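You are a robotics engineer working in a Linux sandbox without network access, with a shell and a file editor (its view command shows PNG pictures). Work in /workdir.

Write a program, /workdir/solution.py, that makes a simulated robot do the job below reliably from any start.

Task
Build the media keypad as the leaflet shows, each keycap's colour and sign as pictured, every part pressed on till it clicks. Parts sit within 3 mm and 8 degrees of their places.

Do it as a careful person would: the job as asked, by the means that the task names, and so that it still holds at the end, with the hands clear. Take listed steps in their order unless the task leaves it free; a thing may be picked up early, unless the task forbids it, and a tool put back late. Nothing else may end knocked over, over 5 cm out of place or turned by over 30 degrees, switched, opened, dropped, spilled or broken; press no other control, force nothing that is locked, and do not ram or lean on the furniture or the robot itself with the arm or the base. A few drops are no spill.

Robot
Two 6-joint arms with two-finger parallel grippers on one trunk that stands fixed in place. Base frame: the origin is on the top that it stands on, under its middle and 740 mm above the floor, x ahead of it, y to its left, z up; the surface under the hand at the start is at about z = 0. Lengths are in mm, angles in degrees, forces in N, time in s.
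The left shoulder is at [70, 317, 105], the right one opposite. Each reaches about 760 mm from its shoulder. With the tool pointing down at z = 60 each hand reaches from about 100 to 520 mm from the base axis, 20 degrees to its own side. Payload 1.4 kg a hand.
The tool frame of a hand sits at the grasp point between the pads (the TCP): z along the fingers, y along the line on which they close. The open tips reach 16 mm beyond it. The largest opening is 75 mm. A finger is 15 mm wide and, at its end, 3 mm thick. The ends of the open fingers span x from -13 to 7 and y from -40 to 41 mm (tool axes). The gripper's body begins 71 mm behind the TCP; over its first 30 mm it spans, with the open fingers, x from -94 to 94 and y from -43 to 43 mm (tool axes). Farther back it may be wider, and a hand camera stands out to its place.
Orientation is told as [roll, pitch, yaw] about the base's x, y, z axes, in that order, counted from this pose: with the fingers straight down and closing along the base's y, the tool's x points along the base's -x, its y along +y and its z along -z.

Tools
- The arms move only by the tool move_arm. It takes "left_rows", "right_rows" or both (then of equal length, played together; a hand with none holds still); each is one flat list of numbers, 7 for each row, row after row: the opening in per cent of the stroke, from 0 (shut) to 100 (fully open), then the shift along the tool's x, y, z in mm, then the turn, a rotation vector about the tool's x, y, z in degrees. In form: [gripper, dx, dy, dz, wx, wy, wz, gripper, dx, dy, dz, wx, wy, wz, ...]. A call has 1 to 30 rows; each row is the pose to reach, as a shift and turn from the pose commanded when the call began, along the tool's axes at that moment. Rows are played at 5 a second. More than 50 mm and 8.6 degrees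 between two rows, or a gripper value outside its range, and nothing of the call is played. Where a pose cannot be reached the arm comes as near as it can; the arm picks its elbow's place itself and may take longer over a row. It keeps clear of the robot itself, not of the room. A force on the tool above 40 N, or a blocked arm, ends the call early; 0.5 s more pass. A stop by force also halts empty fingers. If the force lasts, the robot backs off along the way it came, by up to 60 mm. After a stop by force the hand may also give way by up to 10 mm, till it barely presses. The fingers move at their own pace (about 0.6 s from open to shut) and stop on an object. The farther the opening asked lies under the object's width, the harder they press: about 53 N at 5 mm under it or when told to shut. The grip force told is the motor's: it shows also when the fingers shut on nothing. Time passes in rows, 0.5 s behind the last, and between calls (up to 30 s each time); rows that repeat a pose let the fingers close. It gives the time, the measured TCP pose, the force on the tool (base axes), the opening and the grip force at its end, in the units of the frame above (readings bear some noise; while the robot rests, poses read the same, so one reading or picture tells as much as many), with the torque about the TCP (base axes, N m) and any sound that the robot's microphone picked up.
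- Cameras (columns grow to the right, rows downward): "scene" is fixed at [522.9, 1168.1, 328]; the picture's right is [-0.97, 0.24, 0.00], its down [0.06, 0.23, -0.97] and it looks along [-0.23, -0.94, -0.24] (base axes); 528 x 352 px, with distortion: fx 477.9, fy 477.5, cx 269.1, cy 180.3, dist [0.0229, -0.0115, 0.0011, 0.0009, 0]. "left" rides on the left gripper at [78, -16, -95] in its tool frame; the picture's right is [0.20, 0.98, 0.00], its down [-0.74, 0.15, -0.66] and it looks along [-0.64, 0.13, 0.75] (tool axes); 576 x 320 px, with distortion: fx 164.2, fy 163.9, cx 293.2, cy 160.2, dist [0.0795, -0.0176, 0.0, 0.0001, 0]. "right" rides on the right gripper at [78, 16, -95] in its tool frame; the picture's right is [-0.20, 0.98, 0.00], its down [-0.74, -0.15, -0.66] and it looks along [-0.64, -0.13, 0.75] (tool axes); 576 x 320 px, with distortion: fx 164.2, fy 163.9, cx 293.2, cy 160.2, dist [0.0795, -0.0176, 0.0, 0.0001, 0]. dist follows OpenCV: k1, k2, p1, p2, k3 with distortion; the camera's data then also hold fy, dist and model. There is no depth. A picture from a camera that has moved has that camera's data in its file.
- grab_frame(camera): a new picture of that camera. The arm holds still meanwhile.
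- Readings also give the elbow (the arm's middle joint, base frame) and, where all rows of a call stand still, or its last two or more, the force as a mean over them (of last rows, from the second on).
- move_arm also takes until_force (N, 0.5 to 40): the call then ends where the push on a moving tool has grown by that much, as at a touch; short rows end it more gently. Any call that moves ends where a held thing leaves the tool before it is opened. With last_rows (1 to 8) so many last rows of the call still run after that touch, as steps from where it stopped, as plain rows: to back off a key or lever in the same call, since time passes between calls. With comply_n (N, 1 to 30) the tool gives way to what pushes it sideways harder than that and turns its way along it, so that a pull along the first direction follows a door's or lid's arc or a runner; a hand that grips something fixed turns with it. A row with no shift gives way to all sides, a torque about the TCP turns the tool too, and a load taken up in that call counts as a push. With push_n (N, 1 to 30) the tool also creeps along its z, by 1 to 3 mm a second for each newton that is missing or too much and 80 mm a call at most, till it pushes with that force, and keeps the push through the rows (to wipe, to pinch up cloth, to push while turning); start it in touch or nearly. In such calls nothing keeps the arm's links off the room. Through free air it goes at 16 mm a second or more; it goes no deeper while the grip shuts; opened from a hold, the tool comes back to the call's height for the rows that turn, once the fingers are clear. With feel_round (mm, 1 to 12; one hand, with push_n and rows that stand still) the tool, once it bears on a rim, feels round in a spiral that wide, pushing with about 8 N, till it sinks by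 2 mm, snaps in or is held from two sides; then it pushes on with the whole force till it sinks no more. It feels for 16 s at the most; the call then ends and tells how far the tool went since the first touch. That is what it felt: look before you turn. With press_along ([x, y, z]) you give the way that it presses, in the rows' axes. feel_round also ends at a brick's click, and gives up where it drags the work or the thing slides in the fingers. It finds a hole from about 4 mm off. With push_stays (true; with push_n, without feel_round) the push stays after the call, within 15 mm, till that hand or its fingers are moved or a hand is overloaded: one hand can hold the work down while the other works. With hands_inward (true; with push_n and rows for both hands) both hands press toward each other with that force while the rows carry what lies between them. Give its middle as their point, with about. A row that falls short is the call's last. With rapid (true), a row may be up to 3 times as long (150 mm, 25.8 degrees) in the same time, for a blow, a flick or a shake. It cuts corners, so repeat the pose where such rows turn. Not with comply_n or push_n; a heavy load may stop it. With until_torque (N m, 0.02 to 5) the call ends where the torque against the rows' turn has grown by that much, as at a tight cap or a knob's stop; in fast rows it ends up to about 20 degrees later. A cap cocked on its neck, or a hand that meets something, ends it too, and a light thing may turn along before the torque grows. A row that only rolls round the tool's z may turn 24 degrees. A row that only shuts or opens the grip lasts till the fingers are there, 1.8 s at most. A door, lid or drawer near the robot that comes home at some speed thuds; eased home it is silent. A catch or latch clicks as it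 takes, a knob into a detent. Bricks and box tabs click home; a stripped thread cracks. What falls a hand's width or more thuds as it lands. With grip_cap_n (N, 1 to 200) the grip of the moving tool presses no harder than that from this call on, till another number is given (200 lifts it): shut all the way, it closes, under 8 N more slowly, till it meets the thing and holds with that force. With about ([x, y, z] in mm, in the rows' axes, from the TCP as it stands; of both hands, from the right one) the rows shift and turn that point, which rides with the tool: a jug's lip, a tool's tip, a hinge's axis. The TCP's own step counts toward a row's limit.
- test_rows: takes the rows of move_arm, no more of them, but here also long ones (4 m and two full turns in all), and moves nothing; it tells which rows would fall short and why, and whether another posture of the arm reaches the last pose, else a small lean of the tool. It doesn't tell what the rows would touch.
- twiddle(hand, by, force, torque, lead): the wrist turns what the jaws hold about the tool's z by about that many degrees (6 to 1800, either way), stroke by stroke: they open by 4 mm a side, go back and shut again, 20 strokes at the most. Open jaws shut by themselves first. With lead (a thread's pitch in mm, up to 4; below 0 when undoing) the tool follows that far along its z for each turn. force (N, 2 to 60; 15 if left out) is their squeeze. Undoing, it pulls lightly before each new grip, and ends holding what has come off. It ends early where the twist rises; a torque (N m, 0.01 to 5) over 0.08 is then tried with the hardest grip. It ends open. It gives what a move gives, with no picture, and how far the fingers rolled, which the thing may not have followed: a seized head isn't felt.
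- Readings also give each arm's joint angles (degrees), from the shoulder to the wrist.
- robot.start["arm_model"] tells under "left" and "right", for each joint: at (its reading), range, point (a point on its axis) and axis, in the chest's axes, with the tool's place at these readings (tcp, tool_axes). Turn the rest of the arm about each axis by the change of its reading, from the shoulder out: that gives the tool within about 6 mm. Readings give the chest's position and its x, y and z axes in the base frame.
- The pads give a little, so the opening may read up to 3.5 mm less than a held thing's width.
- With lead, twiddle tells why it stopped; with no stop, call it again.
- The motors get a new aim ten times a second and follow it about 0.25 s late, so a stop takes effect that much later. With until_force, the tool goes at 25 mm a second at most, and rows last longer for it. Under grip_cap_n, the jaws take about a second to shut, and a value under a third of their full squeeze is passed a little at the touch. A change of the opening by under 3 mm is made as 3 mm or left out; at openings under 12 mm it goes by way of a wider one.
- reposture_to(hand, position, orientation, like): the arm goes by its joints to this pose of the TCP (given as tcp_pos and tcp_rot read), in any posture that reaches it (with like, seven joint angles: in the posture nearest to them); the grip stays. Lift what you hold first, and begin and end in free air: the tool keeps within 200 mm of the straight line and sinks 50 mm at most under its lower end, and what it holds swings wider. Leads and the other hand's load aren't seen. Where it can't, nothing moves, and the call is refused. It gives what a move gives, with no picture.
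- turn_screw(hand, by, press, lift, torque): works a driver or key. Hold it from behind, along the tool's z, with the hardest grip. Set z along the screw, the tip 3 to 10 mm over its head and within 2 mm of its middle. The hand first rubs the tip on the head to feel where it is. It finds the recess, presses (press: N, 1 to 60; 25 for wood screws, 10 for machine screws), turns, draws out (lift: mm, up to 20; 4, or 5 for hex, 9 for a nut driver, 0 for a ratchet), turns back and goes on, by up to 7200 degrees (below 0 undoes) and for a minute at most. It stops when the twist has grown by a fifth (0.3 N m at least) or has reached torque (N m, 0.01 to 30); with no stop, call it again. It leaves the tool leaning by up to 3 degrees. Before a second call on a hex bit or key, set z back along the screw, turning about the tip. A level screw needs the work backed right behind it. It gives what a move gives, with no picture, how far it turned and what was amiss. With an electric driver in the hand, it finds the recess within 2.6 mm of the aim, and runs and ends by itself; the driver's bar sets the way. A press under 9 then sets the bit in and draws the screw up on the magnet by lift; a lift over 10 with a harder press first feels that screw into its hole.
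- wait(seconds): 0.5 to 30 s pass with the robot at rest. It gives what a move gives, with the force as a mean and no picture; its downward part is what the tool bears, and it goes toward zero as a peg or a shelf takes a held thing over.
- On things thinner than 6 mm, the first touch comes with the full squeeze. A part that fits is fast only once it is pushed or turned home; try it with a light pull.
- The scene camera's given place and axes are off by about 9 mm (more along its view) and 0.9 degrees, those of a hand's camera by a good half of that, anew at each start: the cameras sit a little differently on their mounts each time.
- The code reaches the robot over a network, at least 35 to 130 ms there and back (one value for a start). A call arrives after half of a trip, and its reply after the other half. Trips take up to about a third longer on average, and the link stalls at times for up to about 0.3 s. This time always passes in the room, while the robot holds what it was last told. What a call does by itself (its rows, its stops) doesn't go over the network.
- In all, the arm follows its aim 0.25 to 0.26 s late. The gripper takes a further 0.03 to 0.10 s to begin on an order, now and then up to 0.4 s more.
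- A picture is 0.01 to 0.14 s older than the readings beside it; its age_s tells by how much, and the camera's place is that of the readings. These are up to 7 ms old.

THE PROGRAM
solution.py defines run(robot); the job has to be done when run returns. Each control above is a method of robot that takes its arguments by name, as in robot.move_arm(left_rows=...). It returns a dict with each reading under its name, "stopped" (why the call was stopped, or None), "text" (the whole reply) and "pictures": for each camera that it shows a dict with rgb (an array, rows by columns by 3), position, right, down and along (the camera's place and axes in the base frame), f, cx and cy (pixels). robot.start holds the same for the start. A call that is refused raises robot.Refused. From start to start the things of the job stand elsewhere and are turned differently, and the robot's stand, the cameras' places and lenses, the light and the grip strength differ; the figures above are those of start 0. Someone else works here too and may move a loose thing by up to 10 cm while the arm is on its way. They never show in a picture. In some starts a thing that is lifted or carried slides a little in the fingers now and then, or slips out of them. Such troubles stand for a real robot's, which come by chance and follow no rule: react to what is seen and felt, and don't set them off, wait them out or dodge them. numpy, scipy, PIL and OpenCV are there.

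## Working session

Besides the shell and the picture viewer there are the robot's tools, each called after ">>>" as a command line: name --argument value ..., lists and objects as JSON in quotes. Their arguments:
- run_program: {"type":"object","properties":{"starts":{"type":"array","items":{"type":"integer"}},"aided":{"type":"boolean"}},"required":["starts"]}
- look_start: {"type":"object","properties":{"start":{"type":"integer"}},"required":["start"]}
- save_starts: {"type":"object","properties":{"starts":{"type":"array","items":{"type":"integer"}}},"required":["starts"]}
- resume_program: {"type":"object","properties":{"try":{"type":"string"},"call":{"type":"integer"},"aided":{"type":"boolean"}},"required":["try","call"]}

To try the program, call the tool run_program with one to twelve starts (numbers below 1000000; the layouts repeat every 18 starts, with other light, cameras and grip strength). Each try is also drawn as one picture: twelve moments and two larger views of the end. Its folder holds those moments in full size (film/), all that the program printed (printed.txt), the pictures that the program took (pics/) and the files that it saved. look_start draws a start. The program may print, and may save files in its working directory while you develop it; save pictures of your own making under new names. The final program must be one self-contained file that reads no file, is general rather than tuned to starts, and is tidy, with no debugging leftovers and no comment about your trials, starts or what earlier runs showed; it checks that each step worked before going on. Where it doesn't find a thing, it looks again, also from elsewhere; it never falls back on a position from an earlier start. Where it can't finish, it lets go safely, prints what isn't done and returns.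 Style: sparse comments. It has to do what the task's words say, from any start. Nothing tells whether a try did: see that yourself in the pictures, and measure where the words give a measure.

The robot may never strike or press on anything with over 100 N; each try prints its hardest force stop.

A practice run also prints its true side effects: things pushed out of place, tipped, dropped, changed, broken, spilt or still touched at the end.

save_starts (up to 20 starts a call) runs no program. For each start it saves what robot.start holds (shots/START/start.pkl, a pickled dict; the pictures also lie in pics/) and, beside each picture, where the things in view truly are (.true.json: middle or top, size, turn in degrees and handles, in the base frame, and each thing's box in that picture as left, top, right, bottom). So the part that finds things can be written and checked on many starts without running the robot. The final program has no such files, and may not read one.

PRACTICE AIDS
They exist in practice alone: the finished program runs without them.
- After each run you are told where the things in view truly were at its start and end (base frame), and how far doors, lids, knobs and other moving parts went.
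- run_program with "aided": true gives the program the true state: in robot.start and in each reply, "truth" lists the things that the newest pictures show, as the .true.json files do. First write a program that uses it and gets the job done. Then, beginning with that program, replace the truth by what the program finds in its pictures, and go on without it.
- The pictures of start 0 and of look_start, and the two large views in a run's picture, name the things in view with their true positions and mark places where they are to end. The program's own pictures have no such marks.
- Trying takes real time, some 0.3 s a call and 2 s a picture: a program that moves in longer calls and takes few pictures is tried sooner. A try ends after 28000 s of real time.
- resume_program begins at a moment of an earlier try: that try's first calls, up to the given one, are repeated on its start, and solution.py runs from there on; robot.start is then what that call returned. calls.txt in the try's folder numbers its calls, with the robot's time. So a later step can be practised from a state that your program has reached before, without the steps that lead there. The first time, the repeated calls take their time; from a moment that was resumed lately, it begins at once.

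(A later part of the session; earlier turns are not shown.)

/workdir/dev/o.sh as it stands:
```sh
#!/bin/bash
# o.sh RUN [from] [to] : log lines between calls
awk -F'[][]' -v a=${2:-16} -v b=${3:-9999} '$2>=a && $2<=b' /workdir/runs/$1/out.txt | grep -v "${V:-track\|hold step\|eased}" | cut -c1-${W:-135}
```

```bash
cd /workdir && cat src/e_hand.py src/a_geom.py
```

```text
PLAY = np.array([0.21, 0.52, 0.48, 0.24, 0.26, 0.24])
STRAIGHT = 52.0
CARRYING_GRIP = 25  # The full squeeze can shoot a tapered part out of the fingertips.


class Sight:
    """The case or the holder as one view shows it, in the hand's frame."""

    def __init__(self, name, height, view, fit):
        self.name, self.height, self.q, self.side = name, height, view.q, view.side
        self.seen, self.information, self.cost = inverse(view.hand) @ fit.pose, fit.information, fit.cost / fit.area


class Gauge:
    """Learns from flat things on the table how the true arm differs from its readings."""

    def __init__(self, arm):
        self.arm, self.marks = arm, {}
        zeros = [0, -1, 0, 0, 0, 0], [0, 2, 2, 2, 2, 2]
        sag = [0, 0.06, 0.08, 0.7, 0, 0], [0, 0.08, 0.1, 0.3, 0.2, 0]
        backlash = [0.14, 0, 0, 0, 0.08, 0.08], [0.04, 0, 0, 0.03, 0.05, 0.04]
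        flange = [-2.2, 1.5, 0, -0.2, 0, 0], [1.2, 1.2, 1.2, 0.3, 0.3, 0.3]
        self.state, doubt = np.hstack([zeros, sag, backlash, flange])
        self.spread = np.diag(doubt ** 2)

    def bend(self, q, side):
        return self.state[:6] + self.state[6:12] * self.arm.weight(q) - self.state[12:18] * side

    def flange(self):
        return nudge(np.eye(4), self.state[18:24])

    def hand(self, q, side):
        return self.arm.pose(q + self.bend(q, side)) @ self.flange()

    def mark(self, name):
        x, y, z, yaw = self.state[self.marks[name]]
        return shift(x, y, z) @ spin(0, 0, yaw)

    def rates(self, q, side, point):
        """How each unknown shifts and turns the hand at a point, and how each joint does."""
        hand, J = self.hand(q, side), self.arm.rates(q + self.bend(q, side), point)[1]
        R, H = hand[:3, :3], np.zeros((6, len(self.state)))
        H[:, :18] = np.hstack([J, J * self.arm.weight(q), -J * side])
        H[:3, 18:21], H[3:, 21:24] = R, R
        H[:3, 21:24] = np.radians(cross(R.T, point - hand[:3, 3])).T
        return H, J

    def agreed(self, views):
        """The gauge taught by those views, one sight of each, that agree best; and their number."""
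        options = [(0, 0, self)]
        for first, sights in enumerate(views):
            for lead in sights:
                score, count, gauge = 0, 0, self
                for choices in [[lead]] + views[first + 1:] + views[:first]:
                    steps = [(*gauge.taught(sight), sight) for sight in choices]
                    steps = [(2 - (surprise / 6) ** 2 - 5 * min(sight.cost, 0.3), taught)
                             for taught, surprise, sight in steps if surprise < 6.5]
                    if steps:
                        gain, gauge = max(steps, key=lambda step: step[0])
                        score, count = score + gain, count + 1
                options.append((score, count, gauge))
        return max(options, key=lambda option: option[0])[:0:-1]

    def taught(self, sight):
        """The gauge after a sight, and how unlikely that sight was, in standard deviations."""
        gauge = copy.copy(self)
        gauge.marks = dict(self.marks)
        return gauge, gauge.learn(sight)

    def learn(self, sight):
        name, q, side, seen = sight.name, sight.q, sight.side, sight.seen
        if name not in self.marks:
            pose = self.hand(q, side) @ seen
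            self.marks[name] = np.arange(4) + len(self.state)
            self.state = np.r_[self.state, pose[:2, 3], sight.height, heading(pose[:3, 0])]
            self.spread = np.pad(self.spread, (0, 4))
            self.spread[self.marks[name], self.marks[name]] = np.array([100, 100, 0.3, 30]) ** 2
        before = self.state.copy()
        for _ in range(3):
            pose = self.hand(q, side) @ seen
            H, J = self.rates(q, side, pose[:3, 3])
            H[[0, 1, 2, 5], self.marks[name]] = -1
            noise = 4 * np.linalg.inv(sight.information + 1e-3 * np.eye(6)) + 0.07 ** 2 * J @ J.T
            noise += np.diag(np.repeat([0.4, 0.15], 3) ** 2)
            surprise = offset(self.mark(name), pose) + H @ (self.state - before)
            total = H @ self.spread @ H.T + noise
            gain = self.spread @ H.T @ np.linalg.inv(total)
            self.state = before + gain @ surprise
        self.spread = self.spread - gain @ total @ gain.T
        return math.sqrt(surprise @ np.linalg.solve(total, surprise))


class Hand:
    """The left hand: where it truly is, how to move it, and what its camera sees."""

    def __init__(self, robot):
        self.robot, self.arm = robot, Arm(robot.start)
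        self.gauge = Gauge(self.arm)
        self.q, self.lag, self.side, self.opening = self.arm.rest, np.zeros(6), np.zeros(6), 75.0
        self.snapped, self.barred = False, []
        self.note(robot.start, self.q)
        view = View(robot.start["pictures"]["left"])
        self.lens, self.balance, self.mount = view.lens, None, None
        self.drawn_mount = inverse(self.arm.pose(self.q)) @ view.pose

    def note(self, reply, aim):
        R = Rotation.from_euler("xyz", reply["left_tcp_rot"], degrees=True).as_matrix() @ np.diag([-1.0, 1, -1])
        self.reply, self.width = reply, reply["left_width"]
        self.force = np.array(reply.get("left_mean force") or reply["left_force"])
        self.blocked = self.force[2] > 2.2
        heard = str(reply.get("heard"))
        self.snapped = (self.snapped or "snap" in heard or "click" in heard) and "pop" not in heard
        self.follow(frame(R, reply["left_tcp_pos"]), np.array(reply["left_joint angles"])[Arm.JOINTS], aim)

    def follow(self, tool, rough, aim):
        q = self.arm.solve(tool, rough)
        q = rough if q is None or np.abs(q - rough).max() > 1 else q
        self.side = np.clip(self.side + (q - self.q) / 0.15, -1, 1)
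        trail = np.where(np.abs(q - self.q) > 0.15, np.sign(q - self.q), aim - q)
        self.q, self.lag = q, np.clip(trail, -PLAY, PLAY)

    @property
    def pose(self):
        return self.gauge.hand(self.q, self.side)

    @property
    def give(self):
        """How far the arm yields to each newton that presses on the hand from below."""
        return 0.036 * float(np.square(self.arm.rates(self.q)[1][2]).sum())

    def joints(self, pose, near=None):
        """The readings at which the hand is at that pose, or None."""
        q = self.arm.solve(pose @ inverse(self.gauge.flange()), near)
        return None if q is None else q - self.gauge.bend(q, 0)

    def rows(self, poses):
        steps = [inverse(poses[0]) @ pose for pose in poses[1:]]
        return [float(v) for step in steps for v in (self.opening / 0.75, *step[:3, 3], *turn_vector(step))]

    def clears(self, pose):
        """Asks the robot whether the arm keeps off its own body at a pose near the shoulder."""
        inward = (self.arm.root - pose[:3, 3]) * (1, 1, 0)
        if norm(inward) > 230:
            return True
        q = self.joints(shift(*unit(inward) * 3) @ raised(pose, -5))
        if q is None or any(np.abs(q - other).max() < 2.5 for other in self.barred):
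            return False
        rows = self.rows([self.arm.pose(between) for between in np.linspace(self.q + self.lag, q, 5)])
        if "no clear posture" in self.robot.test_rows(left_rows=rows)["text"]:
            self.barred.append(q)
            return False
        return True

    def send(self, aims, sunk=None, **options):
        """Commands joint angles; a hand that bears on something has its command sunk into it, which is taken back."""
        sunk = self.blocked * min(self.force[2], 6) * self.give if sunk is None else sunk
        aims = aims + aims[-1:] * int(np.clip(4 + (STRAIGHT - aims[-1][2]) / 6, 0, 4))
        poses = [raised(self.arm.pose(self.q + self.lag), -sunk)]
        options["grip_cap_n"] = 200 if "push_n" in options else CARRYING_GRIP
        for first in range(0, len(aims), 24):
            poses = poses[-1:]
            for aim in aims[first:first + 24]:
                step = offset(self.arm.pose(aim), poses[-1])
                count = int(max(norm(step[:3]) / 47, norm(step[3:]) / 8)) + 1
                poses += [nudge(poses[-1], step * (i + 1) / count) for i in range(count)]
            try:
                self.note(self.robot.move_arm(left_rows=self.rows(poses), **options), aim)
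            except self.robot.Refused:
                return False
            if self.reply["stopped"]:
                return False
        return True

    def aims(self, stations, stride):
        """Commands that lead through these joint angles, leading each joint by its play."""
        aims, last = [self.q + self.lag], self.q - self.gauge.state[12:18] * self.side
        for q in stations:
            way = np.where(np.abs(q - last) > 0.04, np.sign(q - last), 0)
            lead = way * (PLAY + self.gauge.state[12:18])
            still = np.clip(aims[-1], last - 1.5 * PLAY, last + 1.5 * PLAY)
            start, aim = np.where(way, last + lead, still), np.where(way, q + lead, still)
            steps = [self.arm.rates(between)[1] @ (aim - start) for between in np.linspace(start, aim, 3)]
            rows = [max(norm(step[:3]) / stride, norm(step[3:]) / 6.5) for step in steps]
            rows.append(np.abs(aim - start)[1:4].max() / (2.5 if min(start[2], aim[2]) < STRAIGHT else 6))
            count = int(max(rows)) + 1
            aims += list(np.linspace(start, aim, count + 1)[1:])
            last = np.where(way, q, last)
        return aims[1:]

    def go(self, poses, stride=30, rest=0, **options):
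        stations = [self.joints(pose) for pose in poses]
        if any(self.arm.room(q) < 0 for q in stations):
            return False
        aims = self.aims(stations, stride)
        return self.send(aims + aims[-1:] * rest, **options)

    def creep(self, pose, point, weights):
        """The small step of the fewest joints that brings a point of the hand there; the others rest mid-play."""
        now, slack = self.pose, self.gauge.state[12:18]
        J = self.arm.rates(self.q + self.gauge.bend(self.q, self.side), place(now, point))[1] * weights[:, None]
        error = offset(pose @ shift(*point), now @ shift(*point)) * weights
        options = []
        for used in itertools.product((0, 1), repeat=6):
            A = J * used
            step = np.linalg.solve(A.T @ A + 0.05 * np.eye(6), A.T @ error)
            lead = (np.sign(step) * (PLAY + slack) - slack * self.side) * used
            risk = np.linalg.norm(J, axis=0) * (0.2 * np.abs(lead - self.lag) + 0.03) * used
            options.append((norm(A @ step - error) ** 2 + norm(risk) ** 2 + 9 * (not any(used)), step + lead))
        return self.q + min(options, key=lambda option: option[0])[1]

    def settle(self, pose, sideways=0.6, upright=1.0, tries=6, point=(2, 0, 16)):
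        """Creeps up on a pose until a point of the hand is where it belongs."""
        weights = np.array([1, 1, min(sideways / upright, 2), 0.4, 0.4, 0.4])
        for _ in range(tries):
            error = offset(pose @ shift(*point), self.pose @ shift(*point))
            if norm(error[:2]) < sideways and abs(error[2]) < upright and norm(error[3:]) < 2.2:
                return True
            if not (self.go([pose], stride=8) if norm(error) > 8 else self.send([self.creep(pose, point, weights)])):
                break
        return False

    def slant(self, point):
        """How a point moves for each millimetre that the shoulder alone lowers it."""
        rate = self.arm.rates(self.q, point)[1][:3, 1]
        return rate / -rate[2]

    def sink(self, depth, rolls=(0, 0)):
        """Lowers the hand by the shoulder alone, which keeps the other joints' play out of it; then rolls it."""
        lag = self.lag * self.blocked
        lag[1] = max(lag[1], PLAY[1])
        turned = np.eye(6)[1] * depth / -self.arm.rates(self.q)[1][2, 1]
        aims = list(np.linspace(self.q + lag, self.q + lag + turned, int(depth / 3) + 2)[1:])
        return self.send(aims + [aims[-1] + np.eye(6)[5] * roll for roll in rolls], 0)

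    def wiggle(self, force, roll):
        """Rolls to and fro while bearing down, so that a part slides down a chamfer."""
        return self.sink(max(force - self.force[2], 0) * self.give, (roll, roll, -roll, -roll) * 3 + (0, 0, 0))

    def ease(self):
        """Takes back a push without moving."""
        for _ in range(4):
            if self.force[2] > 3:
                self.stay(3, min(0.8 * self.give * self.force[2], 40))

    def stay(self, rows, sunk=0, **options):
        return self.send([self.q + self.lag] * rows, sunk, **options)

    def grip(self, opening):
        """Moves the fingers with the joints mid-play, or their shudder would shift the arm."""
        self.opening = opening
        self.send([self.q] * (3 if opening else 5), 0)

    def look(self):
        if self.q[2] < STRAIGHT:
            self.stay(2)  # A nearly straight arm is slow to come to rest.
        view = View(self.robot.grab_frame(camera="left")["pictures"]["left"], self.lens, self.balance)
        self.follow(view.pose @ inverse(self.drawn_mount), self.q, self.q + self.lag)
        view.q, view.side, self.balance = self.q, self.side, view.balance
        if self.mount is None:
            self.find_fingers(view)
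        self.locate(view).hide(finger_pieces(self.width, more=1.0), view.hand)
        return view

    def locate(self, view):
        view.hand = self.gauge.hand(view.q, view.side)
        view.pose = view.hand @ self.mount
        return view

    def find_fingers(self, view):
        """Measures where the camera sits on the hand."""
        view.pose = self.drawn_mount
        fit = Fit(Model(finger_pieces(self.width)), [view], np.eye(4), (5, 0.1), ((8, 8), (4, 8), (2, 6), (1, 8)))
        # The pads meet things a little beyond the fingers' visible ends.
        self.mount = shift(0.8, 0, -1.2) @ inverse(fit.pose) @ self.drawn_mount


"""Builds the media keypad with the left arm.

The things are found by matching drawn models with the pictures. The case and the holder serve to gauge the arm.
Each part is then picked, laid down for a better grasp if need be, and pressed into its place till it clicks.
Lengths are in mm, angles in degrees; poses are 4 x 4 matrices in the base frame.
"""
import copy
import heapq
import itertools
import math

import cv2
import numpy as np
from scipy.spatial.transform import Rotation

X, Y, Z = np.eye(3)


def turn(vector):
    """Rotation matrix of a rotation vector in degrees."""
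    return cv2.Rodrigues(np.radians(np.asarray(vector, float)))[0]


def turn_vector(R):
    sine = np.array([R[2, 1] - R[1, 2], R[0, 2] - R[2, 0], R[1, 0] - R[0, 1]]) / 2
    cosine = (R[0, 0] + R[1, 1] + R[2, 2] - 1) / 2
    if cosine < -0.99:
        return Rotation.from_matrix(R[:3, :3]).as_rotvec(degrees=True)
    return unit(sine) * math.degrees(math.atan2(norm(sine), cosine))


def cross(a, b):
    return a[..., [1, 2, 0]] * b[..., [2, 0, 1]] - a[..., [2, 0, 1]] * b[..., [1, 2, 0]]


def frame(R=None, p=(0, 0, 0)):
    T = np.eye(4)
    if R is not None:
        T[:3, :3] = R
    T[:3, 3] = p
    return T


def shift(x, y, z):
    return frame(None, (x, y, z))


def spin(x, y, z):
    return frame(turn((x, y, z)))


DOWN = spin(0, 180, 0)


def inverse(T):
    return frame(T[:3, :3].T, -T[:3, :3].T @ T[:3, 3])


def place(T, points):
    return np.asarray(points, float) @ T[:3, :3].T + T[:3, 3]


def raised(pose, height):
    return shift(0, 0, height) @ pose


def nudge(T, step):
    """T moved by step[:3] and turned about its own origin by step[3:], both in the outer frame."""
    return frame(turn(step[3:]) @ T[:3, :3], T[:3, 3] + step[:3])


def offset(A, B):
    """The step that takes B to A."""
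    return np.concatenate([A[:3, 3] - B[:3, 3], turn_vector(A[:3, :3] @ B[:3, :3].T)])


def norm(v):
    return math.hypot(*v)


def unit(v):
    return np.asarray(v, float) / max(norm(v), 1e-9)


def angle(a, b):
    return math.degrees(math.acos(min(max(unit(a) @ unit(b), -1), 1)))


def heading(v):
    return math.degrees(math.atan2(v[1], v[0]))


def wrap(a, period=360):
    return (a + period / 2) % period - period / 2


def swing(a, b):
    """Rotation vector of the shortest turn from direction a to direction b."""
    return unit(cross(a, b)) * angle(a, b)


def level(T, z):
    """The pose laid flat at a height."""
    return shift(*T[:2, 3], z) @ spin(0, 0, heading(T[:3, 0]))


def squared(R):
    u, _, vt = np.linalg.svd(R)
    return u @ vt
```

```bash
cd /workdir && cat src/h_survey.py; cat dev/lib.py; cat dev/x0.py dev/f1.py dev/rec.py
```

```text
class Stuck(Exception):
    """A step could not be done."""


class Survey:
    """Finds the things on the table, and gauges the arm on the case and the holder."""

    HEIGHTS = {"case": CASE_HEIGHT, "holder": HOLDER_HEIGHT}
    ENOUGH = {"case": 0.5, "holder": 0.6, "tray": 0.68, "leaflet": 0.45}

    def __init__(self, robot):
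        self.robot, self.hand = robot, Hand(robot)
        self.room = Room(self.hand)
        self.scene = View(robot.start["pictures"]["scene"])
        self.views, self.places, self.seated, self.mistaken = [], {}, [], []
        self.held, self.dropped = None, False
        self.probes = {"case": case_probes(), "holder": holder_probes(), "tray": tray_probes(),
                       "leaflet": leaflet_probes()}
        self.grid = np.dstack(np.meshgrid(np.arange(0.0, 800, 5), np.arange(0.0, 800, 5), [0], indexing="ij"))
        self.green = np.zeros(self.grid.shape[:2], np.float32)

    @property
    def load(self):
        return [place(self.held.pose, self.held.kind.model.corners)] if self.held else []

    def look(self):
        view = self.hand.look()
        self.views = self.views[-11:] + [view]
        near = np.linalg.norm(self.grid - view.pose[:3, 3], axis=2) < 420
        self.green = np.maximum(self.green, near * view.sample(view.looks["table"] * view.valid, self.grid))
        return view

    def look_at(self, point, distance, yaw=0, pitch=10, beyond=20):
        pose = self.room.lookout(np.asarray(point, float), distance, yaw, pitch, beyond, self.load)
        if pose is not None:
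            self.room.travel(pose, self.load)
        return self.look()

    def sweep(self, yaw=0):
        """Views of all the table within reach."""
        for reach, headings in ((220, (60, 15, -30, -70)), (400, (-15, 15, 45)), (560, (40, 15))):
            for towards in headings:
                yield self.look_at(self.room.arm.root + turn(Z * (towards + yaw / 5)) @ X * reach, 100, yaw)

    def seek(self, name, views, near=None, radius=130):
        """The likeliest place of a large thing, with its score."""
        centre, radius = (self.room.arm.root, 700) if near is None else (near[:3, 3], radius)
        yaws = np.arange(0, 360 if name in ("case", "leaflet") else 180, 4)
        if name in self.hand.gauge.marks:
            yaws = heading(self.places[name][:3, 0]) + np.arange(-44, 45, 4)
        elif name == "leaflet" and near is not None:
            yaws = heading(near[:3, 0]) + np.arange(-8, 9, 4)
        _, rough = next(search(views, self.probes[name], centre, radius, 5.0, yaws))
        return self.adjust(name, views, rough, 12)

    def adjust(self, name, views, pose, radius):
        yaws = heading(pose[:3, 0]) + np.arange(-5, 5.1)
        return next(search(views, self.probes[name], pose[:3, 3], radius, 1.5, yaws))

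    def set(self, name, pose, margin=14):
        self.places[name] = pose = level(pose, self.HEIGHTS.get(name, 0)) if name != "case" else pose
        foot = level(pose, 0)
        if name == "leaflet":
            half = 200 + margin
            self.room.tall[name] = Block(foot @ leaflet_face(), (-half, 0, -120), (half, 297, 0), margin)
            self.room.low[name] = [Block(foot, (-210, -96, 0), (210, 96, 3))]
        elif name == "tray":
            self.room.low[name] = [Block(foot, (-115, -65, 0), (115, 65, TRAY_FLOOR))]
            self.room.low[name] += [Block(foot, (x - w, y - d, 0), (x + w, y + d, 9)) for x, y, w, d in (
                (113, 0, 3, 65), (-113, 0, 3, 65), (0, 63, 115, 3), (0, -63, 115, 3))]
        elif name == "holder":
            self.room.low[name] = [Block(foot, (-102, -50, 0), (102, 50, HOLDER_HEIGHT))]
        else:
            self.room.low[name] = [Block(foot, (-64, -44, 0), (64, 44, CASE_HEIGHT)),
                                   Block(foot @ shift(*SHAFT, 0), (-3, -3, 0), (3, 3, 28.5))]
            self.room.low[name] += [prism(place(pose @ site.pose, site.kind.model.corners)) for site in self.seated]

    def seat(self, site):
        """Notes that a part is home."""
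        self.seated.append(site)
        self.probes["case"] = case_probes(min(len(self.seated), 6))
        self.set("case", self.places["case"])
        self.room.parts = [part for part in self.room.parts if self.room.floor(part.centre) < CASE_HEIGHT]

    def guesses(self, name):
        if name in self.places:
            yield self.places[name]
        scene = View(self.robot.grab_frame(camera="scene")["pictures"]["scene"], self.scene.lens)
        for views in itertools.chain([[scene], [self.hand.locate(view) for view in self.views]], zip(self.sweep())):
            score, pose = self.seek(name, views) if views else (0, None)
            if score > 0.7 * self.ENOUGH[name]:
                yield pose

    def find(self, name):
        """Sees a large thing from the hand: where it was last seen, else anywhere."""
        for pose in self.guesses(name):
            for _ in range(3):
                view = self.look_at(pose[:3, 3], *((70, 0, 10, 20) if name == "case" else (100, 0, 15, 0)))
                score, found = self.seek(name, [view], pose)
                if score < 0.7 * self.ENOUGH[name]:
                    break
                if score > self.ENOUGH[name] and norm(offset(found, pose)[:2]) < 50:
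                    self.set(name, level(found, self.HEIGHTS.get(name, 0)))
                    return view
                pose = found
        raise Stuck(f"the {name} is not to be seen")

    def fit(self, name, view, pose, slack, plan=((2, 10), (1, 10)), prior=None):
        """The case's or the holder's pose near a guess, with what lies on them left out."""
        view = copy.copy(view)
        if self.held:
            view.hide(self.held.kind.model.pieces, view.hand @ self.held.pose, 2)
        if name == "holder":
            other = cv2.morphologyEx(np.uint8(view.looks["other"] > 0.5), cv2.MORPH_OPEN, np.ones((5, 5), np.uint8))
            view.valid = view.valid * (1 - cv2.dilate(other, np.ones((7, 7), np.uint8)))
        model = holder_model() if name == "holder" else case_model(sum((site.pieces for site in self.seated), []))
        prior = level(pose, self.HEIGHTS[name]) if prior is None else prior
        return Fit(model, [view], pose if pose[2, 3] else prior, slack, plan, prior, place(prior, model.corners))

    def sights(self, name, view):
        """The poses that a view allows for the case or the holder."""
        score, rough = self.adjust(name, [view], self.places[name], 40)
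        if score < 0.8 * self.ENOUGH[name]:
            return []
        starts = [rough, self.places[name]] + [rough @ shift(aside, 0, 0) for aside in (7, -7) if name == "holder"]
        fits = []
        for flip in (0, 180) if name == "holder" else (0,):
            flat = [self.fit(name, view, start @ spin(0, 0, flip), (8, 8, 0.5, 0.04, 0.04, 3), ((2, 10),))
                    for start in starts]
            flat.sort(key=lambda fit: fit.cost / fit.area)
            fits += [self.fit(name, view, fit.pose, (8, 3), ((1, 14),)) for fit in flat[:2]]
        return [Sight(name, self.HEIGHTS[name], view, fit) for fit in fits]

    def calibrate(self, name, needed, shots):
        """Lets the gauge learn from views of the case or the holder, till enough of them agree."""
        before, views = self.hand.gauge, []
        for shot in (None, *shots):
            view = self.look_at(self.places[name][:3, 3], *shot) if shot else self.find(name)
            views.append(self.sights(name, view))
            self.hand.gauge, count = before.agreed(views)
            for known in self.hand.gauge.marks:
                self.set(known, self.hand.gauge.mark(known))
            if not shot:
                self.see_leaflet(28)
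            if count >= needed:
                return

    def track(self, name, view, same_height=False):
        """Follows a large thing in a view; false if it is not where it was."""
        before = self.places[name]
        score, rough = self.adjust(name, [view], before, 9)
        if score < 0.8 * self.ENOUGH[name]:
            return False
        slack = (4, 4, 0.4, 0.15, 0.15, 2) if name == "case" else (3, 3, 0.1, 0.05, 0.05, 1)
        starts = before, nudge(before, offset(rough, before) * (1, 1, 0, 0, 0, 1))
        fits = [self.fit(name, view, start, (4, 4, 0.01, 0.005, 0.005, 2), prior=start) if same_height
                else self.fit(name, view, start, slack) for start in starts]
        self.set(name, min(fits, key=lambda fit: fit.cost / fit.area).pose)
        return True

    def see_leaflet(self, margin):
        """Measures the leaflet in the hand's views; a few of them may not show its ends."""
        before = self.places.get("leaflet")
        score, pose = self.seek("leaflet", [self.hand.locate(view) for view in self.views], before, 60)
        if score > self.ENOUGH["leaflet"]:
            along = 0 if before is None or len(self.views) > 7 else place(inverse(pose), before[:3, 3])[0]
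            self.set("leaflet", pose @ shift(along, 0, 0), margin)

    def begin(self):
        for name in self.probes:
            score, pose = self.seek(name, [self.scene])
            if score > 0.8 * self.ENOUGH[name]:
                self.set(name, level(pose, self.HEIGHTS.get(name, 0)), 50)
        self.calibrate("case", 4, ((60, 70, 0, 35), (60, -70, 10, 35), (45, 0, -10, 30), (80, 35, 20, 20),
                                   (50, -35, 0, 30)))
        self.calibrate("holder", 3, ((70, -60, 25, 20), (70, 60, 25, 20), (90, 0, 20, -20), (80, -30, 30, 0)))
        self.find("tray")
        self.see_leaflet(14)
        for view in self.views[-4:]:
            self.notice(self.hand.locate(view), KINDS)

    def cleared(self, view):
        """The view without the case; after a drop, only without what belongs on it."""
        view, case, count = copy.copy(view), self.places["case"], len(self.seated)
        view.discount_cloth()
        body = [Piece([oblong(-CASE_HEIGHT, 128, 88), oblong(0, 128, 88)], "mask")]
        if not self.dropped:
            view.hide(sum((site.pieces for site in self.seated), body), case, 1)
            return view
        valid, colour = view.valid, SITES[count].kind.name.split()[0]
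        view.hide(sum((site.pieces for site in self.seated if site.at != SITES[count].at), []), case, 1)
        if colour in ("blue", "green", "purple", "yellow"):
            own = cv2.morphologyEx(np.uint8(view.looks[colour] > 0.5), cv2.MORPH_CLOSE, np.ones((11, 11), np.uint8))
            view.valid = np.where(own, valid, view.valid)
        holes = [Piece([oblong(0, 16, at=at)], "hole") for at in HOLES[count:]]
        holes.append(Piece([oblong(0, 14, 6, SLOT)], "hole"))
        tray = [Piece([oblong(0, 230, 130), oblong(9, 230, 130)], "mask")]
        view.discount_metal(view.outline(body, case), view.outline(holes, case))
        view.discount_metal(view.outline(tray, self.places["tray"]), 0)
        return view

    def plausible(self, view, spot, kind):
        eye = view.pose[:3, 3]
        return (norm(spot - eye) < 300 and norm((spot - self.room.arm.root)[:2]) > 95
                and view.shows(spot + (circle(0, 1.6 * kind.radius) + circle(0, 5))) > (0.6 if self.dropped else 0.8)
                and gap(self.room.tall.values(), np.linspace(eye, spot, 12)[3:]) > 0
                and all(part.kind is not kind or norm((spot - part.centre)[:2]) > 16 for part in self.mistaken))

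    def notice(self, view, kinds, centre=None, radius=170):
        """Renews the list of loose parts from a view."""
        centre = view.beneath(view.lens.centre - (0, 40), 9) if centre is None else centre
        view, eye, found = self.cleared(view), view.pose[:3, 3], []
        for kind in kinds:
            hits = itertools.takewhile(lambda hit: hit[0] > 0.25, search([view], kind.probes, centre, radius, 2.5, [0]))
            spots = (pose[:3, 3] + 9 * Z for _, pose in hits)
            for spot in itertools.islice((spot for spot in spots if self.plausible(view, spot, kind)), 10):
                floors = self.room.floors(kind, eye, spot)
                found.append(Sighting(kind, self.room.unhidden(view, spot), spot, floors, self.dropped))
        found = sorted((part for part in found if part.merit > part.kind.enough), key=lambda part: -part.merit)
        old = [part for part in self.room.parts if not (
            part.kind in kinds and np.abs(part.centre - centre)[:2].max() < radius - 8
            and norm(part.centre - eye) < 210 and self.plausible(view, part.centre, part.kind))]
        self.room.parts = []
        for part in found + old:
            if all(norm((part.centre - other.centre)[:2]) > (part.kind.radius + other.kind.radius) / 2
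                   for other in self.room.parts):
                self.room.parts.append(part)
        return [part for part in found if part in self.room.parts]


import os; os.environ["OPENBLAS_NUM_THREADS"]="1"
import sys,pickle,time
sys.path.insert(0,'/workdir/dev')
import view as V
for f in ('a_geom','b_models','c_fit','d_arm','d_view','e_hand','f_kinds','f_things','g_room','h_survey','i_plan','j_job'): exec(open(f'/workdir/src/{f}.py').read(),globals())
np.set_printoptions(precision=2,suppress=True,linewidth=170)
cv2.setNumThreads(1)
_l={}

class PView:
    def __init__(s,pic,pose=None):
        k=(pic['f'],pic['cx']); 
        if k not in _l: _l[k]=Lens(pic)
        s.lens=_l[k]; s.rgb=pic['rgb'].astype(np.float32)
        s.pose=frame(squared(np.c_[pic['right'],pic['down'],pic['along']]),pic['position']) if pose is None else pose
        s.valid=np.ones(s.lens.shape,np.float32); s.ground=s.valid.copy(); s.light=1.0
    def pixels(s,P): return s.lens.project(place(inverse(s.pose),P))
def toolT(r): return frame(Rotation.from_euler('xyz',r['left_tcp_rot'],degrees=True).as_matrix()@np.diag([-1.,1,-1]),r['left_tcp_pos'])
def show(fit,k=4,i=0):
    p=fit.patches[i]; m,w,dr,_,_=p.compare(fit.pose)
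    im=np.hstack([p.rgb,dr*(0.3+0.7*w[...,None]),128+2*m*w[...,None]]).clip(0,255).astype(np.uint8)
    return cv2.resize(im[::-1,::-1],None,fx=k,fy=k,interpolation=cv2.INTER_NEAREST)
def calibrate(build,g,groups,poses,free,rounds=5,soft=30,sig=1.0,rot=0.05,every=3,P0=None):
    """groups: list of lists of views sharing one pose; build(g) or build(g,view)"""
    g=np.array(g,float); g0=g.copy(); poses=list(poses); n=len(free); P0=P0 or list(poses)
    B=(lambda g,k:build(g,k)) if build.__code__.co_argcount==2 else (lambda g,k:build(g))
    for it in range(rounds):
        S=np.eye(n)/sig**2; b=(g0-g)[free]/sig**2; tot=0; back=[]
        for k,vs in enumerate(groups):
            H=np.zeros((n+6,n+6)); r=np.zeros(n+6)
            for v in vs:
                m=B(g,v); ms=[]
                for j in free:
                    gg=g.copy(); gg[j]+=0.1; ms.append(B(gg,v))
                p=Patch(v,m,poses[k],7); e,w,_,_,cl=p.compare(poses[k]); use=(w>0)&(cl<0.995)
                J=[]
                for mm in ms:
                    p.model=mm; J.append((e-p.compare(poses[k])[0])[use]/0.1)
                p.model=m
                for j in range(6):
                    h=0.1 if j<3 else 0.1*57/m.radius
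                    J.append((e-p.compare(nudge(poses[k],np.eye(6)[j]*h))[0])[use]/h)
                J=np.stack(J,-1); er=(e[use]**2).sum(1)/soft**2; W=1/(1+er)/NOISE**2
                JW=(J*W[:,None,None]).reshape(-1,n+6); H+=JW.T@J.reshape(-1,n+6); r+=JW.T@e[use].ravel(); tot+=np.log1p(er).sum()
            K=np.diag([.05]*3+[rot]*3); r[n:]+=K@offset(P0[k],poses[k])
            Hi=np.linalg.inv(H[n:,n:]+K); S+=H[:n,:n]-H[:n,n:]@Hi@H[n:,:n]; b+=r[:n]-H[:n,n:]@Hi@r[n:]; back.append((Hi,H[n:,:n],r[n:]))
        d=np.linalg.solve(S+0.5*np.eye(n),b)*1.3; g[free]+=d
        poses=[nudge(T,Hi@(1.3*r-Hc@d)) for T,(Hi,Hc,r) in zip(poses,back)]
        if it%every==0 or it==rounds-1: print(it,round(tot),g,flush=True)
    print('sd',np.sqrt(np.diag(np.linalg.inv(S))))
    return g,poses
def wire(v,m,T,k=4):
    im=cv2.resize(v.rgb.astype(np.uint8),None,fx=k,fy=k,interpolation=cv2.INTER_CUBIC)
    for p in m.pieces:
        u=(v.pixels(place(T,p.points))+.5)*k-.5
        for a,b in p.edges: cv2.line(im,tuple(u[a].astype(int)),tuple(u[b].astype(int)),(255,0,0) if p.paints[0]!='mask' else (0,0,255))
    return im[::-1,::-1]
exec(open('/workdir/dev/rec.py').read())
LAY=pickle.load(open('/workdir/dev/layouts.pkl','rb'))
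def tr(s,name,z=0): return [shift(o[1],o[2],z)@spin(0,0,o[4]) for o in LAY[s%18] if o[0]==name]
DOWN=spin(0,180,0); BIG=((8,6),(4,6),(2,5),(1,8))
class Replay:
    Refused=KeyError
    """walks a log, keeping a Hand's state"""
    def __init__(s,run):
        s.D=V.load(run); s.start=s.D['start']; s.h=Hand(s); s.i=0; s.tags={n[0]:n[1:] for n in s.D['notes']}
    def grab_frame(s,camera): return s.D['log'][s.i][2]
    def __iter__(s):
        for s.i,(n,k,o) in enumerate(s.D['log']):
            if n=='grab_frame':
                if 'left' in o['pictures']: yield s.i+1,s.tags.get(s.i+1,(None,))[0]
            elif 'left_tcp_pos' in o: s.h.note(o,s.h.q)
def repose(h,v):
    v.hand=h.gauge.hand(v.q,v.side); v.pose=v.hand@h.mount; return v
import glob
def TL(s):
    return LAY[s%18]
def surveyed(run):
    """Survey with all logged views; gauge learnt from case and holder; M maps truth to gauge frame"""
    R=Replay(run); s=int(run.split('start')[1]); S=Survey(R); R.h=S.hand; S.truth={}; S.calls=[]
    for n,t in (('case','keypad case'),('holder','switch holder')): S.set(n,(tr(s,t) or [S.seek(n,[S.scene])])[0] if n=='case' else HOLD(s,R),50)
    for c,tag in R:
        v=S.look(); v.call=c; k=len(S.views)
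        for t in R.D['log'][c-1][2].get('truth',[]):
            if k<14: S.truth.setdefault(t['name'],{})[tuple(np.round(np.array(t['centre'])/12))]=t
        if k<=4: S.measure('case',case_model(),CASE_HEIGHT,v)
        elif k<=7:
            if 'holder' not in S.gauge.marks:
                p=S.places['holder']; S.set('holder',p if abs(wrap(heading(p[:3,0])+135))<90 else p@spin(0,0,180))
            S.measure('holder',holder_model(),12,v)
    for v in S.views: S.hand.locate(v)
    S.M=level(S.gauge.mark('case')@inverse(tr(s,'keypad case',CASE_HEIGHT)[0]),0); S.s=s; S.run=run
    S.truth={k:list(v.values()) for k,v in S.truth.items()}
    return S
RUNS=[d.split('/')[-1] for d in sorted(glob.glob('/workdir/runs/01[67]_*'))]

def HOLD(s,R):
    for n,k,o in R.D['log']:
        for t in o.get('truth',[]):
            if t['name']=='switch holder': return shift(*t['centre'][:2],0)@spin(0,0,t['yaw'])
class Halt(BaseException): pass
def rerun(run,upto):
    """runs the try's own program against its log, up to a call; gives its namespace and job"""
    D=V.load(run); ns={}; cwd=os.getcwd(); os.makedirs('/tmp/rr',exist_ok=True); os.chdir('/tmp/rr')
    exec(open(f'/workdir/runs/{run}/solution.py').read(),ns)
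    class Fake:
        start=D['start']; Refused=Exception; i=0
        def __getattr__(s,name):
            def call(**k):
                if Fake.i>=upto: raise Halt
                Fake.i+=1; assert D['log'][Fake.i-1][0]==name,(Fake.i,name); return D['log'][Fake.i-1][2]
            return call
    try: ns['run'](Fake())
    except Halt: pass
    os.chdir(cwd); return ns,ns['_R'][0].job
def state(run,call,D=None):
    """the job as it stood at a picture, with today's code"""
    R=Replay.__new__(Replay); R.D=D or V.load(run); R.start=R.D['start']; J=Job(R); S=J.survey
    st=[n[2] for n in R.D['notes'] if n[1]=='state' and n[0]==call][0]; h=S.hand
    h.gauge.state,h.gauge.spread,h.gauge.marks=st['gauge']; h.mount=st['mount']; h.q,h.side,h.width=st['q'],st['side'],st['width']; h.balance=st['balance']
    S.seated=SITES[:0]+[s for s in SITES if s.name in st['seated']]; S.probes['case']=case_probes(min(len(S.seated),6)); S.green=st.get('green',S.green)
    for n,p in st['places'].items(): S.set(n,p)
    K={k.name:k for k in KINDS}
    S.room.parts=[Part(K[n],p) for n,p in st['parts']]
    if st['held']: S.held=Held(K[st['held'][0]],st['held'][1])
    h.stay=lambda *a,**k: True
    R.i=call-1; v=S.look(); v.truth=R.D['log'][call-1][2].get('truth',[]); return J,v
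_out=open('out.txt','w'); _t0=_tm.process_time(); _R=[None]
def print(*a,**k):
    _out.write('[%d] '%len(_R[0].log)+' '.join(str(x) for x in a)+'\n'); _out.flush()
def show(fit,k=3,i=0):
    p=fit.patches[i]; m,w,dr,_,_=p.compare(fit.pose)
    im=np.hstack([p.rgb,dr*(0.3+0.7*w[...,None]),128+2*m*w[...,None]]).clip(0,255).astype(np.uint8)
    return cv2.resize(im[::-1,::-1],None,fx=k,fy=k,interpolation=cv2.INTER_NEAREST)
def keep(tag,fit): _R[0].note('fit',tag,show(fit,1))
def after(cls,name):
    def deco(f):
        old=getattr(cls,name)
        def new(s,*a,**k):
            r=old(s,*a,**k); f(s,r,*a,**k); return r
        setattr(cls,name,new)
    return deco
def A(v,n=1): return '['+' '.join('%.*f'%(n,x) for x in v)+']'
def tell(near,r=35):
    for n,k,o in _R[0].log[::-1]:
        if n=='grab_frame':
            return ' '.join('%s%s y%d t%d;'%(t['name'][:6],A(t['centre'],0),t['yaw'],t['tilt']) for t in o.get('truth',[]) if norm(np.array(t['centre'][:2])-near[:2])<r and t['name'] not in('keypad case','switch holder','keycap tray'))
_fit=Survey.fit
def fit(s,*a,**k): s.tracked=_fit(s,*a,**k); return s.tracked
Survey.fit=fit
@after(Gauge,'agreed')
def _(s,r,views): print('agreed',r[1],'of',len(views),[A([x.cost*100 for x in v],0) for v in views[-1:]])
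@after(Survey,'begin')
def _(s,r): print('survey',{n:A([*p[:2,3],heading(p[:3,0])],0) for n,p in s.places.items()},[(p.kind.name[:3],A(p.centre[:2],0),round(float(p.merit),1)) for p in s.room.parts],'cpu %d'%(_tm.process_time()-_t0))
@after(Survey,'find')
def _(s,r,name): print('found',name,A([*s.places[name][:2,3],heading(s.places[name][:3,0])],0))
_track=Survey.track
def track(s,name,view,*a):
    old=s.places[name]; r=_track(s,name,view,*a)
    print('   track',name,(A(offset(s.places[name],old)[[0,1,2,5]])+' c %.2f'%(s.tracked.cost/s.tracked.area)) if r else 'FAILED')
    return r
Survey.track=track
@after(Job,'examine')
def _(s,p,view,kind,near):
    print('  examine',p and '%s y%d t%d m%.2f fl%s lean%d moved %.1f'%(A(p.centre),heading(p.pose[:3,0]),angle(p.pose[:3,2],Z),p.merit,p.floor,p.leans,norm(p.centre-near)),tell(near,25))
@after(Job,'approach')
def _(s,r,site): g=r[1]; print('  stands in place') if g is None else print('  grasp c%.1f p%d sk%d o%.0f cov%d drop %s'%(g.cost,g.pitch,g.skew,g.opening,g.cover(),g.drop and round(g.drop,1)),'r%d'%norm((g.pose[:3,3]-s.room.arm.root)[:2]))
@after(Job,'feel')
def _(s,r,*a):
    if not s.survey.held or norm((s.hand.pose-s.survey.places['case'])[:2,3])>60: print('  feel',r and round(r,1),'F%.0f'%s.hand.force[2])
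_mh=Job.measure_hold
def mh(s,view,*a):
    h=s.survey.held; old=h.pose; _mh(s,view,*a); d=offset(h.pose,old); print('   hold step',A(d[:3]),A(d[3:]),'at',A(h.pose[:3,3]),'w %.1f'%s.hand.width,'sure',h.sure)
Job.measure_hold=mh
@after(Held,'reread')
def _(s,r,v):
    if r: print('  SIGN TURNED',A(s.votes))
_to=Job.touch_off
def to(s,*a):
    old=s.survey.held.pose; r=_to(s,*a); print('  touch off',r,A(offset(s.survey.held.pose,old)[:3])); return r
Job.touch_off=to
after(Job,'offer')(lambda s,r,*a: print('  offer %.1f'%r,'snap' if s.hand.snapped else ''))
after(Job,'tug')(lambda s,r,*a: print('  TUG',r))
after(Job,'press')(lambda s,r,*a: print('  press',r,'snap' if s.hand.snapped else ''))
@after(Planner,'put_down')
def _(s,r,site,held): print('  put down at',A(r[1][:2,3],0),'tilt hand %d part %d'%(angle(r[0][:3,2],-Z),angle((r[0]@held.pose)[:3,2],Z)))
_send=Hand.send
def send(s,*a,**k):
    r=_send(s,*a,**k); rp=s.reply
    if rp.get('stopped') or rp.get('heard'): print('   !!',rp.get('stopped'),rp.get('heard'),'F',A(s.force),'w',s.width)
    if k.get('push_n'): where(s,'push %s'%k['push_n'])
    return r
def where(s,tag):
    J=_R[0].job; site=SITES[min(len(J.survey.seated),len(SITES)-1)]
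    if 'case' in J.survey.places:
        T=inverse(J.survey.places['case']@site.pose)@s.pose; h=J.survey.held
        if norm(T[:2,3])<15: print('    ',tag,('part '+A(place(T@h.pose,(0,0,-h.kind.foot))+Z*h.kind.foot)+' t%.0f'%angle((T@h.pose)[:3,2],Z)) if h else 'tip '+A(place(T,(1.85,0,16.8))-Z*site.kind.high[2]),'F%.0f'%s.force[2])
Hand.send=send
after(Hand,'settle')(lambda s,r,*a: where(s,'settled' if r else 'unsettled'))
after(Hand,'sink')(lambda s,r,*a: where(s,'wiggled' if len(a)>1 else 'sink'))
after(Hand,'ease')(lambda s,r,*a: where(s,'eased'))
_mount=Job.mount
def mount(s,site): print('==',site.name,'t %.0f cpu %d'%(s.hand.reply.get('time',0),_tm.process_time()-_t0)); _mount(s,site)
Job.mount=mount
def run(robot):
    robot=_R[0]=Rec(robot)
    try:
        robot.job=Job(robot); work(robot.job)
    except BaseException:
        import traceback; print(traceback.format_exc()[-900:] if len(robot.log)<=LIMIT else 'LIMIT')
    robot.save()
_look=Survey.look
def look(s):
    h=s.hand; bal=h.balance; v=_look(s)
    _R[0].note('state',dict(gauge=(h.gauge.state.copy(),h.gauge.spread.copy(),dict(h.gauge.marks)),mount=h.mount,q=h.q,side=h.side,width=h.width,balance=bal,
        seated=[x.name for x in s.seated],places=dict(s.places),parts=[(p.kind.name,p.pose) for p in s.room.parts],held=s.held and (s.held.kind.name,s.held.pose)))
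    return v
Survey.look=look
_send2=Hand.send
def send(s,*a,**k):
    if len(_R[0].log)>LIMIT: raise KeyboardInterrupt
    return _send2(s,*a,**k)
Hand.send=send; LIMIT=1300
_take=Job.take
def take(s,part,grasp):
    h=s.hand; g0=h.grip; st=h.settle; rec=[]
    def settle(pose,*a,**k):
        n=len(_R[0].log); r=st(pose,*a,**k); rec[:]=[pose]; return r
    def grip(o):
        if o==0: print('  grip err',A((inverse(rec[0])@h.pose)[:3,3]),'dz %.1f'%(h.pose[2,3]-rec[0][2,3]))
        g0(o)
    h.settle,h.grip=settle,grip
    try: _take(s,part,grasp)
    finally: del h.settle,h.grip
Job.take=take
_rec=Job.recover
def rec(s):
    import sys,traceback
    if not isinstance(sys.exc_info()[1],Mishap): print('FAULT',traceback.format_exc()[-900:])
    _rec(s)
Job.recover=rec
def work(job): job.work()
import pickle as _pk, time as _tm
np.set_printoptions(precision=2,suppress=True,linewidth=190)
class Rec:
    def __init__(s,robot):
        s._r=robot; s.start=robot.start; s.Refused=robot.Refused; s.log=[]; s.notes=[]
    def __getattr__(s,name):
        f=getattr(s._r,name)
        def call(**kw):
            o=f(**kw); s.log.append((name,kw,o)); return o
        return call
    def note(s,*a): s.notes.append((len(s.log),)+a)
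    def save(s): _pk.dump(dict(start=s.start,log=s.log,notes=s.notes),open('log.pkl','wb'))
def read_pose(r): return frame(Rotation.from_euler('xyz',r['left_tcp_rot'],degrees=True).as_matrix()@np.diag([-1.,1,-1]),r['left_tcp_pos'])
```

```bash
cd /workdir && ls runs | tail -12; W=200 dev/o.sh 042_start269 2>/dev/null | tail -40 | cut -c1-200; sed -n 1,60p src/f_kinds.py
```

```text
039_start251
040_start251
041_start251
042_start269
042_start270
042_start271
042_start273
042_start276
042_start277
042_start282
042_start284
043_start270
[416] found holder [529 500 -134]
[416] switch 6: no way to grasp it; trying again
[419]   examine [712.7 544.9 8.0] y46 t0 m0.46 fl(0, False) lean0 moved 1.8 
[422]   examine [714.8 544.9 8.2] y43 t0 m0.65 fl(0, False) lean0 moved 2.1 
[424] found holder [528 499 -134]
[424] switch 6: no way to grasp it; trying again
[427]   examine [712.6 544.5 8.1] y47 t0 m0.49 fl(0, False) lean0 moved 2.2 
[430]   examine [714.5 544.5 8.2] y41 t0 m0.63 fl(0, False) lean0 moved 1.9 
[432] found holder [529 500 -134]
[432] switch 6: no way to grasp it; trying again
[435]   examine [712.8 544.9 7.9] y49 t0 m0.51 fl(0, False) lean0 moved 1.8 
[438]   examine [714.1 544.5 8.2] y44 t0 m0.62 fl(0, False) lean0 moved 1.4 
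[440] found holder [529 500 -135]
[440] switch 6: no way to grasp it; trying again
[443]   examine [713.3 544.9 8.0] y45 t0 m0.48 fl(0, False) lean0 moved 0.9 
[446]   examine [714.2 544.8 8.1] y44 t0 m0.63 fl(0, False) lean0 moved 0.9 
[448] found holder [528 499 -134]
[448] switch 6: no way to grasp it; trying again
[451]   examine [712.3 545.0 8.0] y48 t0 m0.45 fl(0, False) lean0 moved 1.9 
[454]   examine [714.2 544.5 8.1] y42 t0 m0.65 fl(0, False) lean0 moved 2.0 
[456] found holder [529 500 -135]
[456] switch 6: no way to grasp it; trying again
[459]   examine [713.0 544.9 8.2] y47 t0 m0.54 fl(0, False) lean0 moved 1.3 
[462]   examine [714.4 544.4 8.1] y44 t0 m0.67 fl(0, False) lean0 moved 1.4 
[464] found holder [529 500 -134]
[464] switch 6: no way to grasp it; trying again
[467]   examine [713.1 544.8 8.2] y40 t0 m0.53 fl(0, False) lean0 moved 1.3 
[470]   examine [714.4 544.6 8.2] y42 t0 m0.64 fl(0, False) lean0 moved 1.3 
[472] found holder [529 500 -134]
[472] switch 6: no way to grasp it; trying again
[475]   examine [713.5 544.8 7.9] y43 t0 m0.52 fl(0, False) lean0 moved 1.0 
[478]   examine [714.4 544.7 8.1] y44 t0 m0.65 fl(0, False) lean0 moved 1.0 
[480] found holder [529 500 -135]
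[480] switch 6: no way to grasp it; trying again
[483]   examine [712.0 545.0 8.1] y47 t0 m0.45 fl(0, False) lean0 moved 2.5 
[486]   examine [714.5 544.7 8.2] y43 t0 m0.64 fl(0, False) lean0 moved 2.6 
[488] found holder [529 500 -135]
[488] switch 6: no way to grasp it; trying again
[488] Stopped: the switch 6 could not be fitted.
[489] Not fitted: switch 6, blue keycap, green keycap, purple keycap, yellow keycap, red keycap, white keycap, display, knob
class Kind:
    """A sort of part. Its rests are (roll, pitch, how far off it still falls into that rest), the upright one first."""

    def __init__(self, name, model, looks, rests, core, tips, fold=1, foot=0.0, home=0, never=None, enough=0.3):
        self.name, self.model, self.fold, self.foot, self.never, self.enough = name, model, fold, foot, never, enough
        self.upper = Model([piece for piece in model.pieces if piece.high[2] > 0])
        self.low, self.high = model.corners.min(0), model.corners.max(0)
        self.middle, self.radius = (self.low + self.high) / 2, norm(self.high - self.low) / 2
        self.rests, self.home = [spin(roll, pitch, 0) for roll, pitch, _ in rests], spin(home, 0, 0)[2, :3]
        self.basins = [((spin(roll, pitch, 0) @ spin(0, 0, a))[2, :3], span)
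                       for roll, pitch, span in rests for a in range(0, 360, 360 // fold) if span]
        self.core, self.tips, self.marks = core, tips, model.pieces[2:] if name.endswith("keycap") else []
        # The hand's shadow lies unevenly on a held keycap, so its faces take their colours from the picture.
        shaded = self.marks and Piece(model.pieces[0].points.reshape(-1, 4, 3), "side", top="top")
        self.gripped = Model([shaded, *self.marks]) if shaded else self.upper
        self.signs = [[mark.moved(spin(0, 0, a)) for mark in self.marks] for a in range(0, 360, 90)]
        disc, ring = circle(9, 8, n=6), circle(9, 2 * self.radius + 10)
        self.probes = [(look, weight * sign, points) for look, weight in looks.items()
                       for sign, points in ((1, disc), (-1, ring))]

    def bottom(self, pose):
        return place(pose, self.model.corners)[:, 2].min()

    def centre(self, pose):
        return place(pose, self.middle)

    def sighted(self, pose, eye, spot, floor, sunk=False):
        """The pose shifted to lie on a floor, on the line of sight to a spot."""
        height = floor + self.centre(pose)[2] - (pose[2, 3] if sunk else self.bottom(pose))
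        return shift(*eye + (spot - eye) * (height - eye[2]) / (spot[2] - eye[2]) - self.centre(pose)) @ pose

    def settled(self, pose):
        """The pose it falls into when let go on the table, and a doubt that is under 1 where that is sure."""
        doubt, up = min(((angle(pose[2, :3], up) / span, up) for up, span in self.basins), key=lambda basin: basin[0])
        pose = nudge(pose, np.r_[0, 0, 0, swing(pose[:3, :3] @ up, Z)])
        return shift(0, 0, -self.bottom(pose)) @ pose, doubt

    def match(self, view, pose, signs):
        """How well each sign fits the part's top, from 0 to 1, and the top's contrast; None if it is hidden."""
        y, x = np.nonzero(view.outline([Piece([oblong(self.high[2], 0.58 * self.core[0])], "mask")], pose) * view.valid)
        eye = inverse(pose) @ view.pose
        if len(x) < 12 or eye[2, 3] < 0.25 * norm(eye[:3, 3]):
            return None
        taps = np.array([(*tap, 0) for tap in itertools.product(np.arange(-1.2, 1.3, 0.4), repeat=2)])
        weights = np.exp(-np.square(taps).sum(1))
        rays = (view.lens.rays[y, x, None] + taps / view.lens.f) @ eye[:3, :3].T
        spots = (eye[:3, 3] + rays * (self.high[2] - eye[2, 3]) / rays[..., 2:])[..., :2]
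        slopes = np.linalg.qr(np.c_[np.ones(len(x)), spots.mean(1)])[0]
        plain = np.eye(len(x)) - slopes @ slopes.T
        bright = view.rgb[y, x].mean(1)
        seen = plain @ bright
        slips = np.array(list(itertools.product(np.arange(-1.5, 1.6, 0.3), repeat=2)))
        cells, matches = np.clip(np.int32((spots + slips[:, None, None]) * 10 + 120), 0, 239), []
        for sign in signs:
            canvas = np.zeros((240, 240), np.int8)
            for mark in sign:
                shade = -1 if mark.paints[0] == "ink" else 1
                cv2.fillConvexPoly(canvas, np.int32(mark.points[:, :2] * 10 + 120), shade)
            drawn = canvas[cells[..., 1], cells[..., 0]] @ weights @ plain
            matches.append(max((drawn @ seen / (np.linalg.norm(drawn, axis=1) * norm(seen) + 1e-6)).max(), 0))
```

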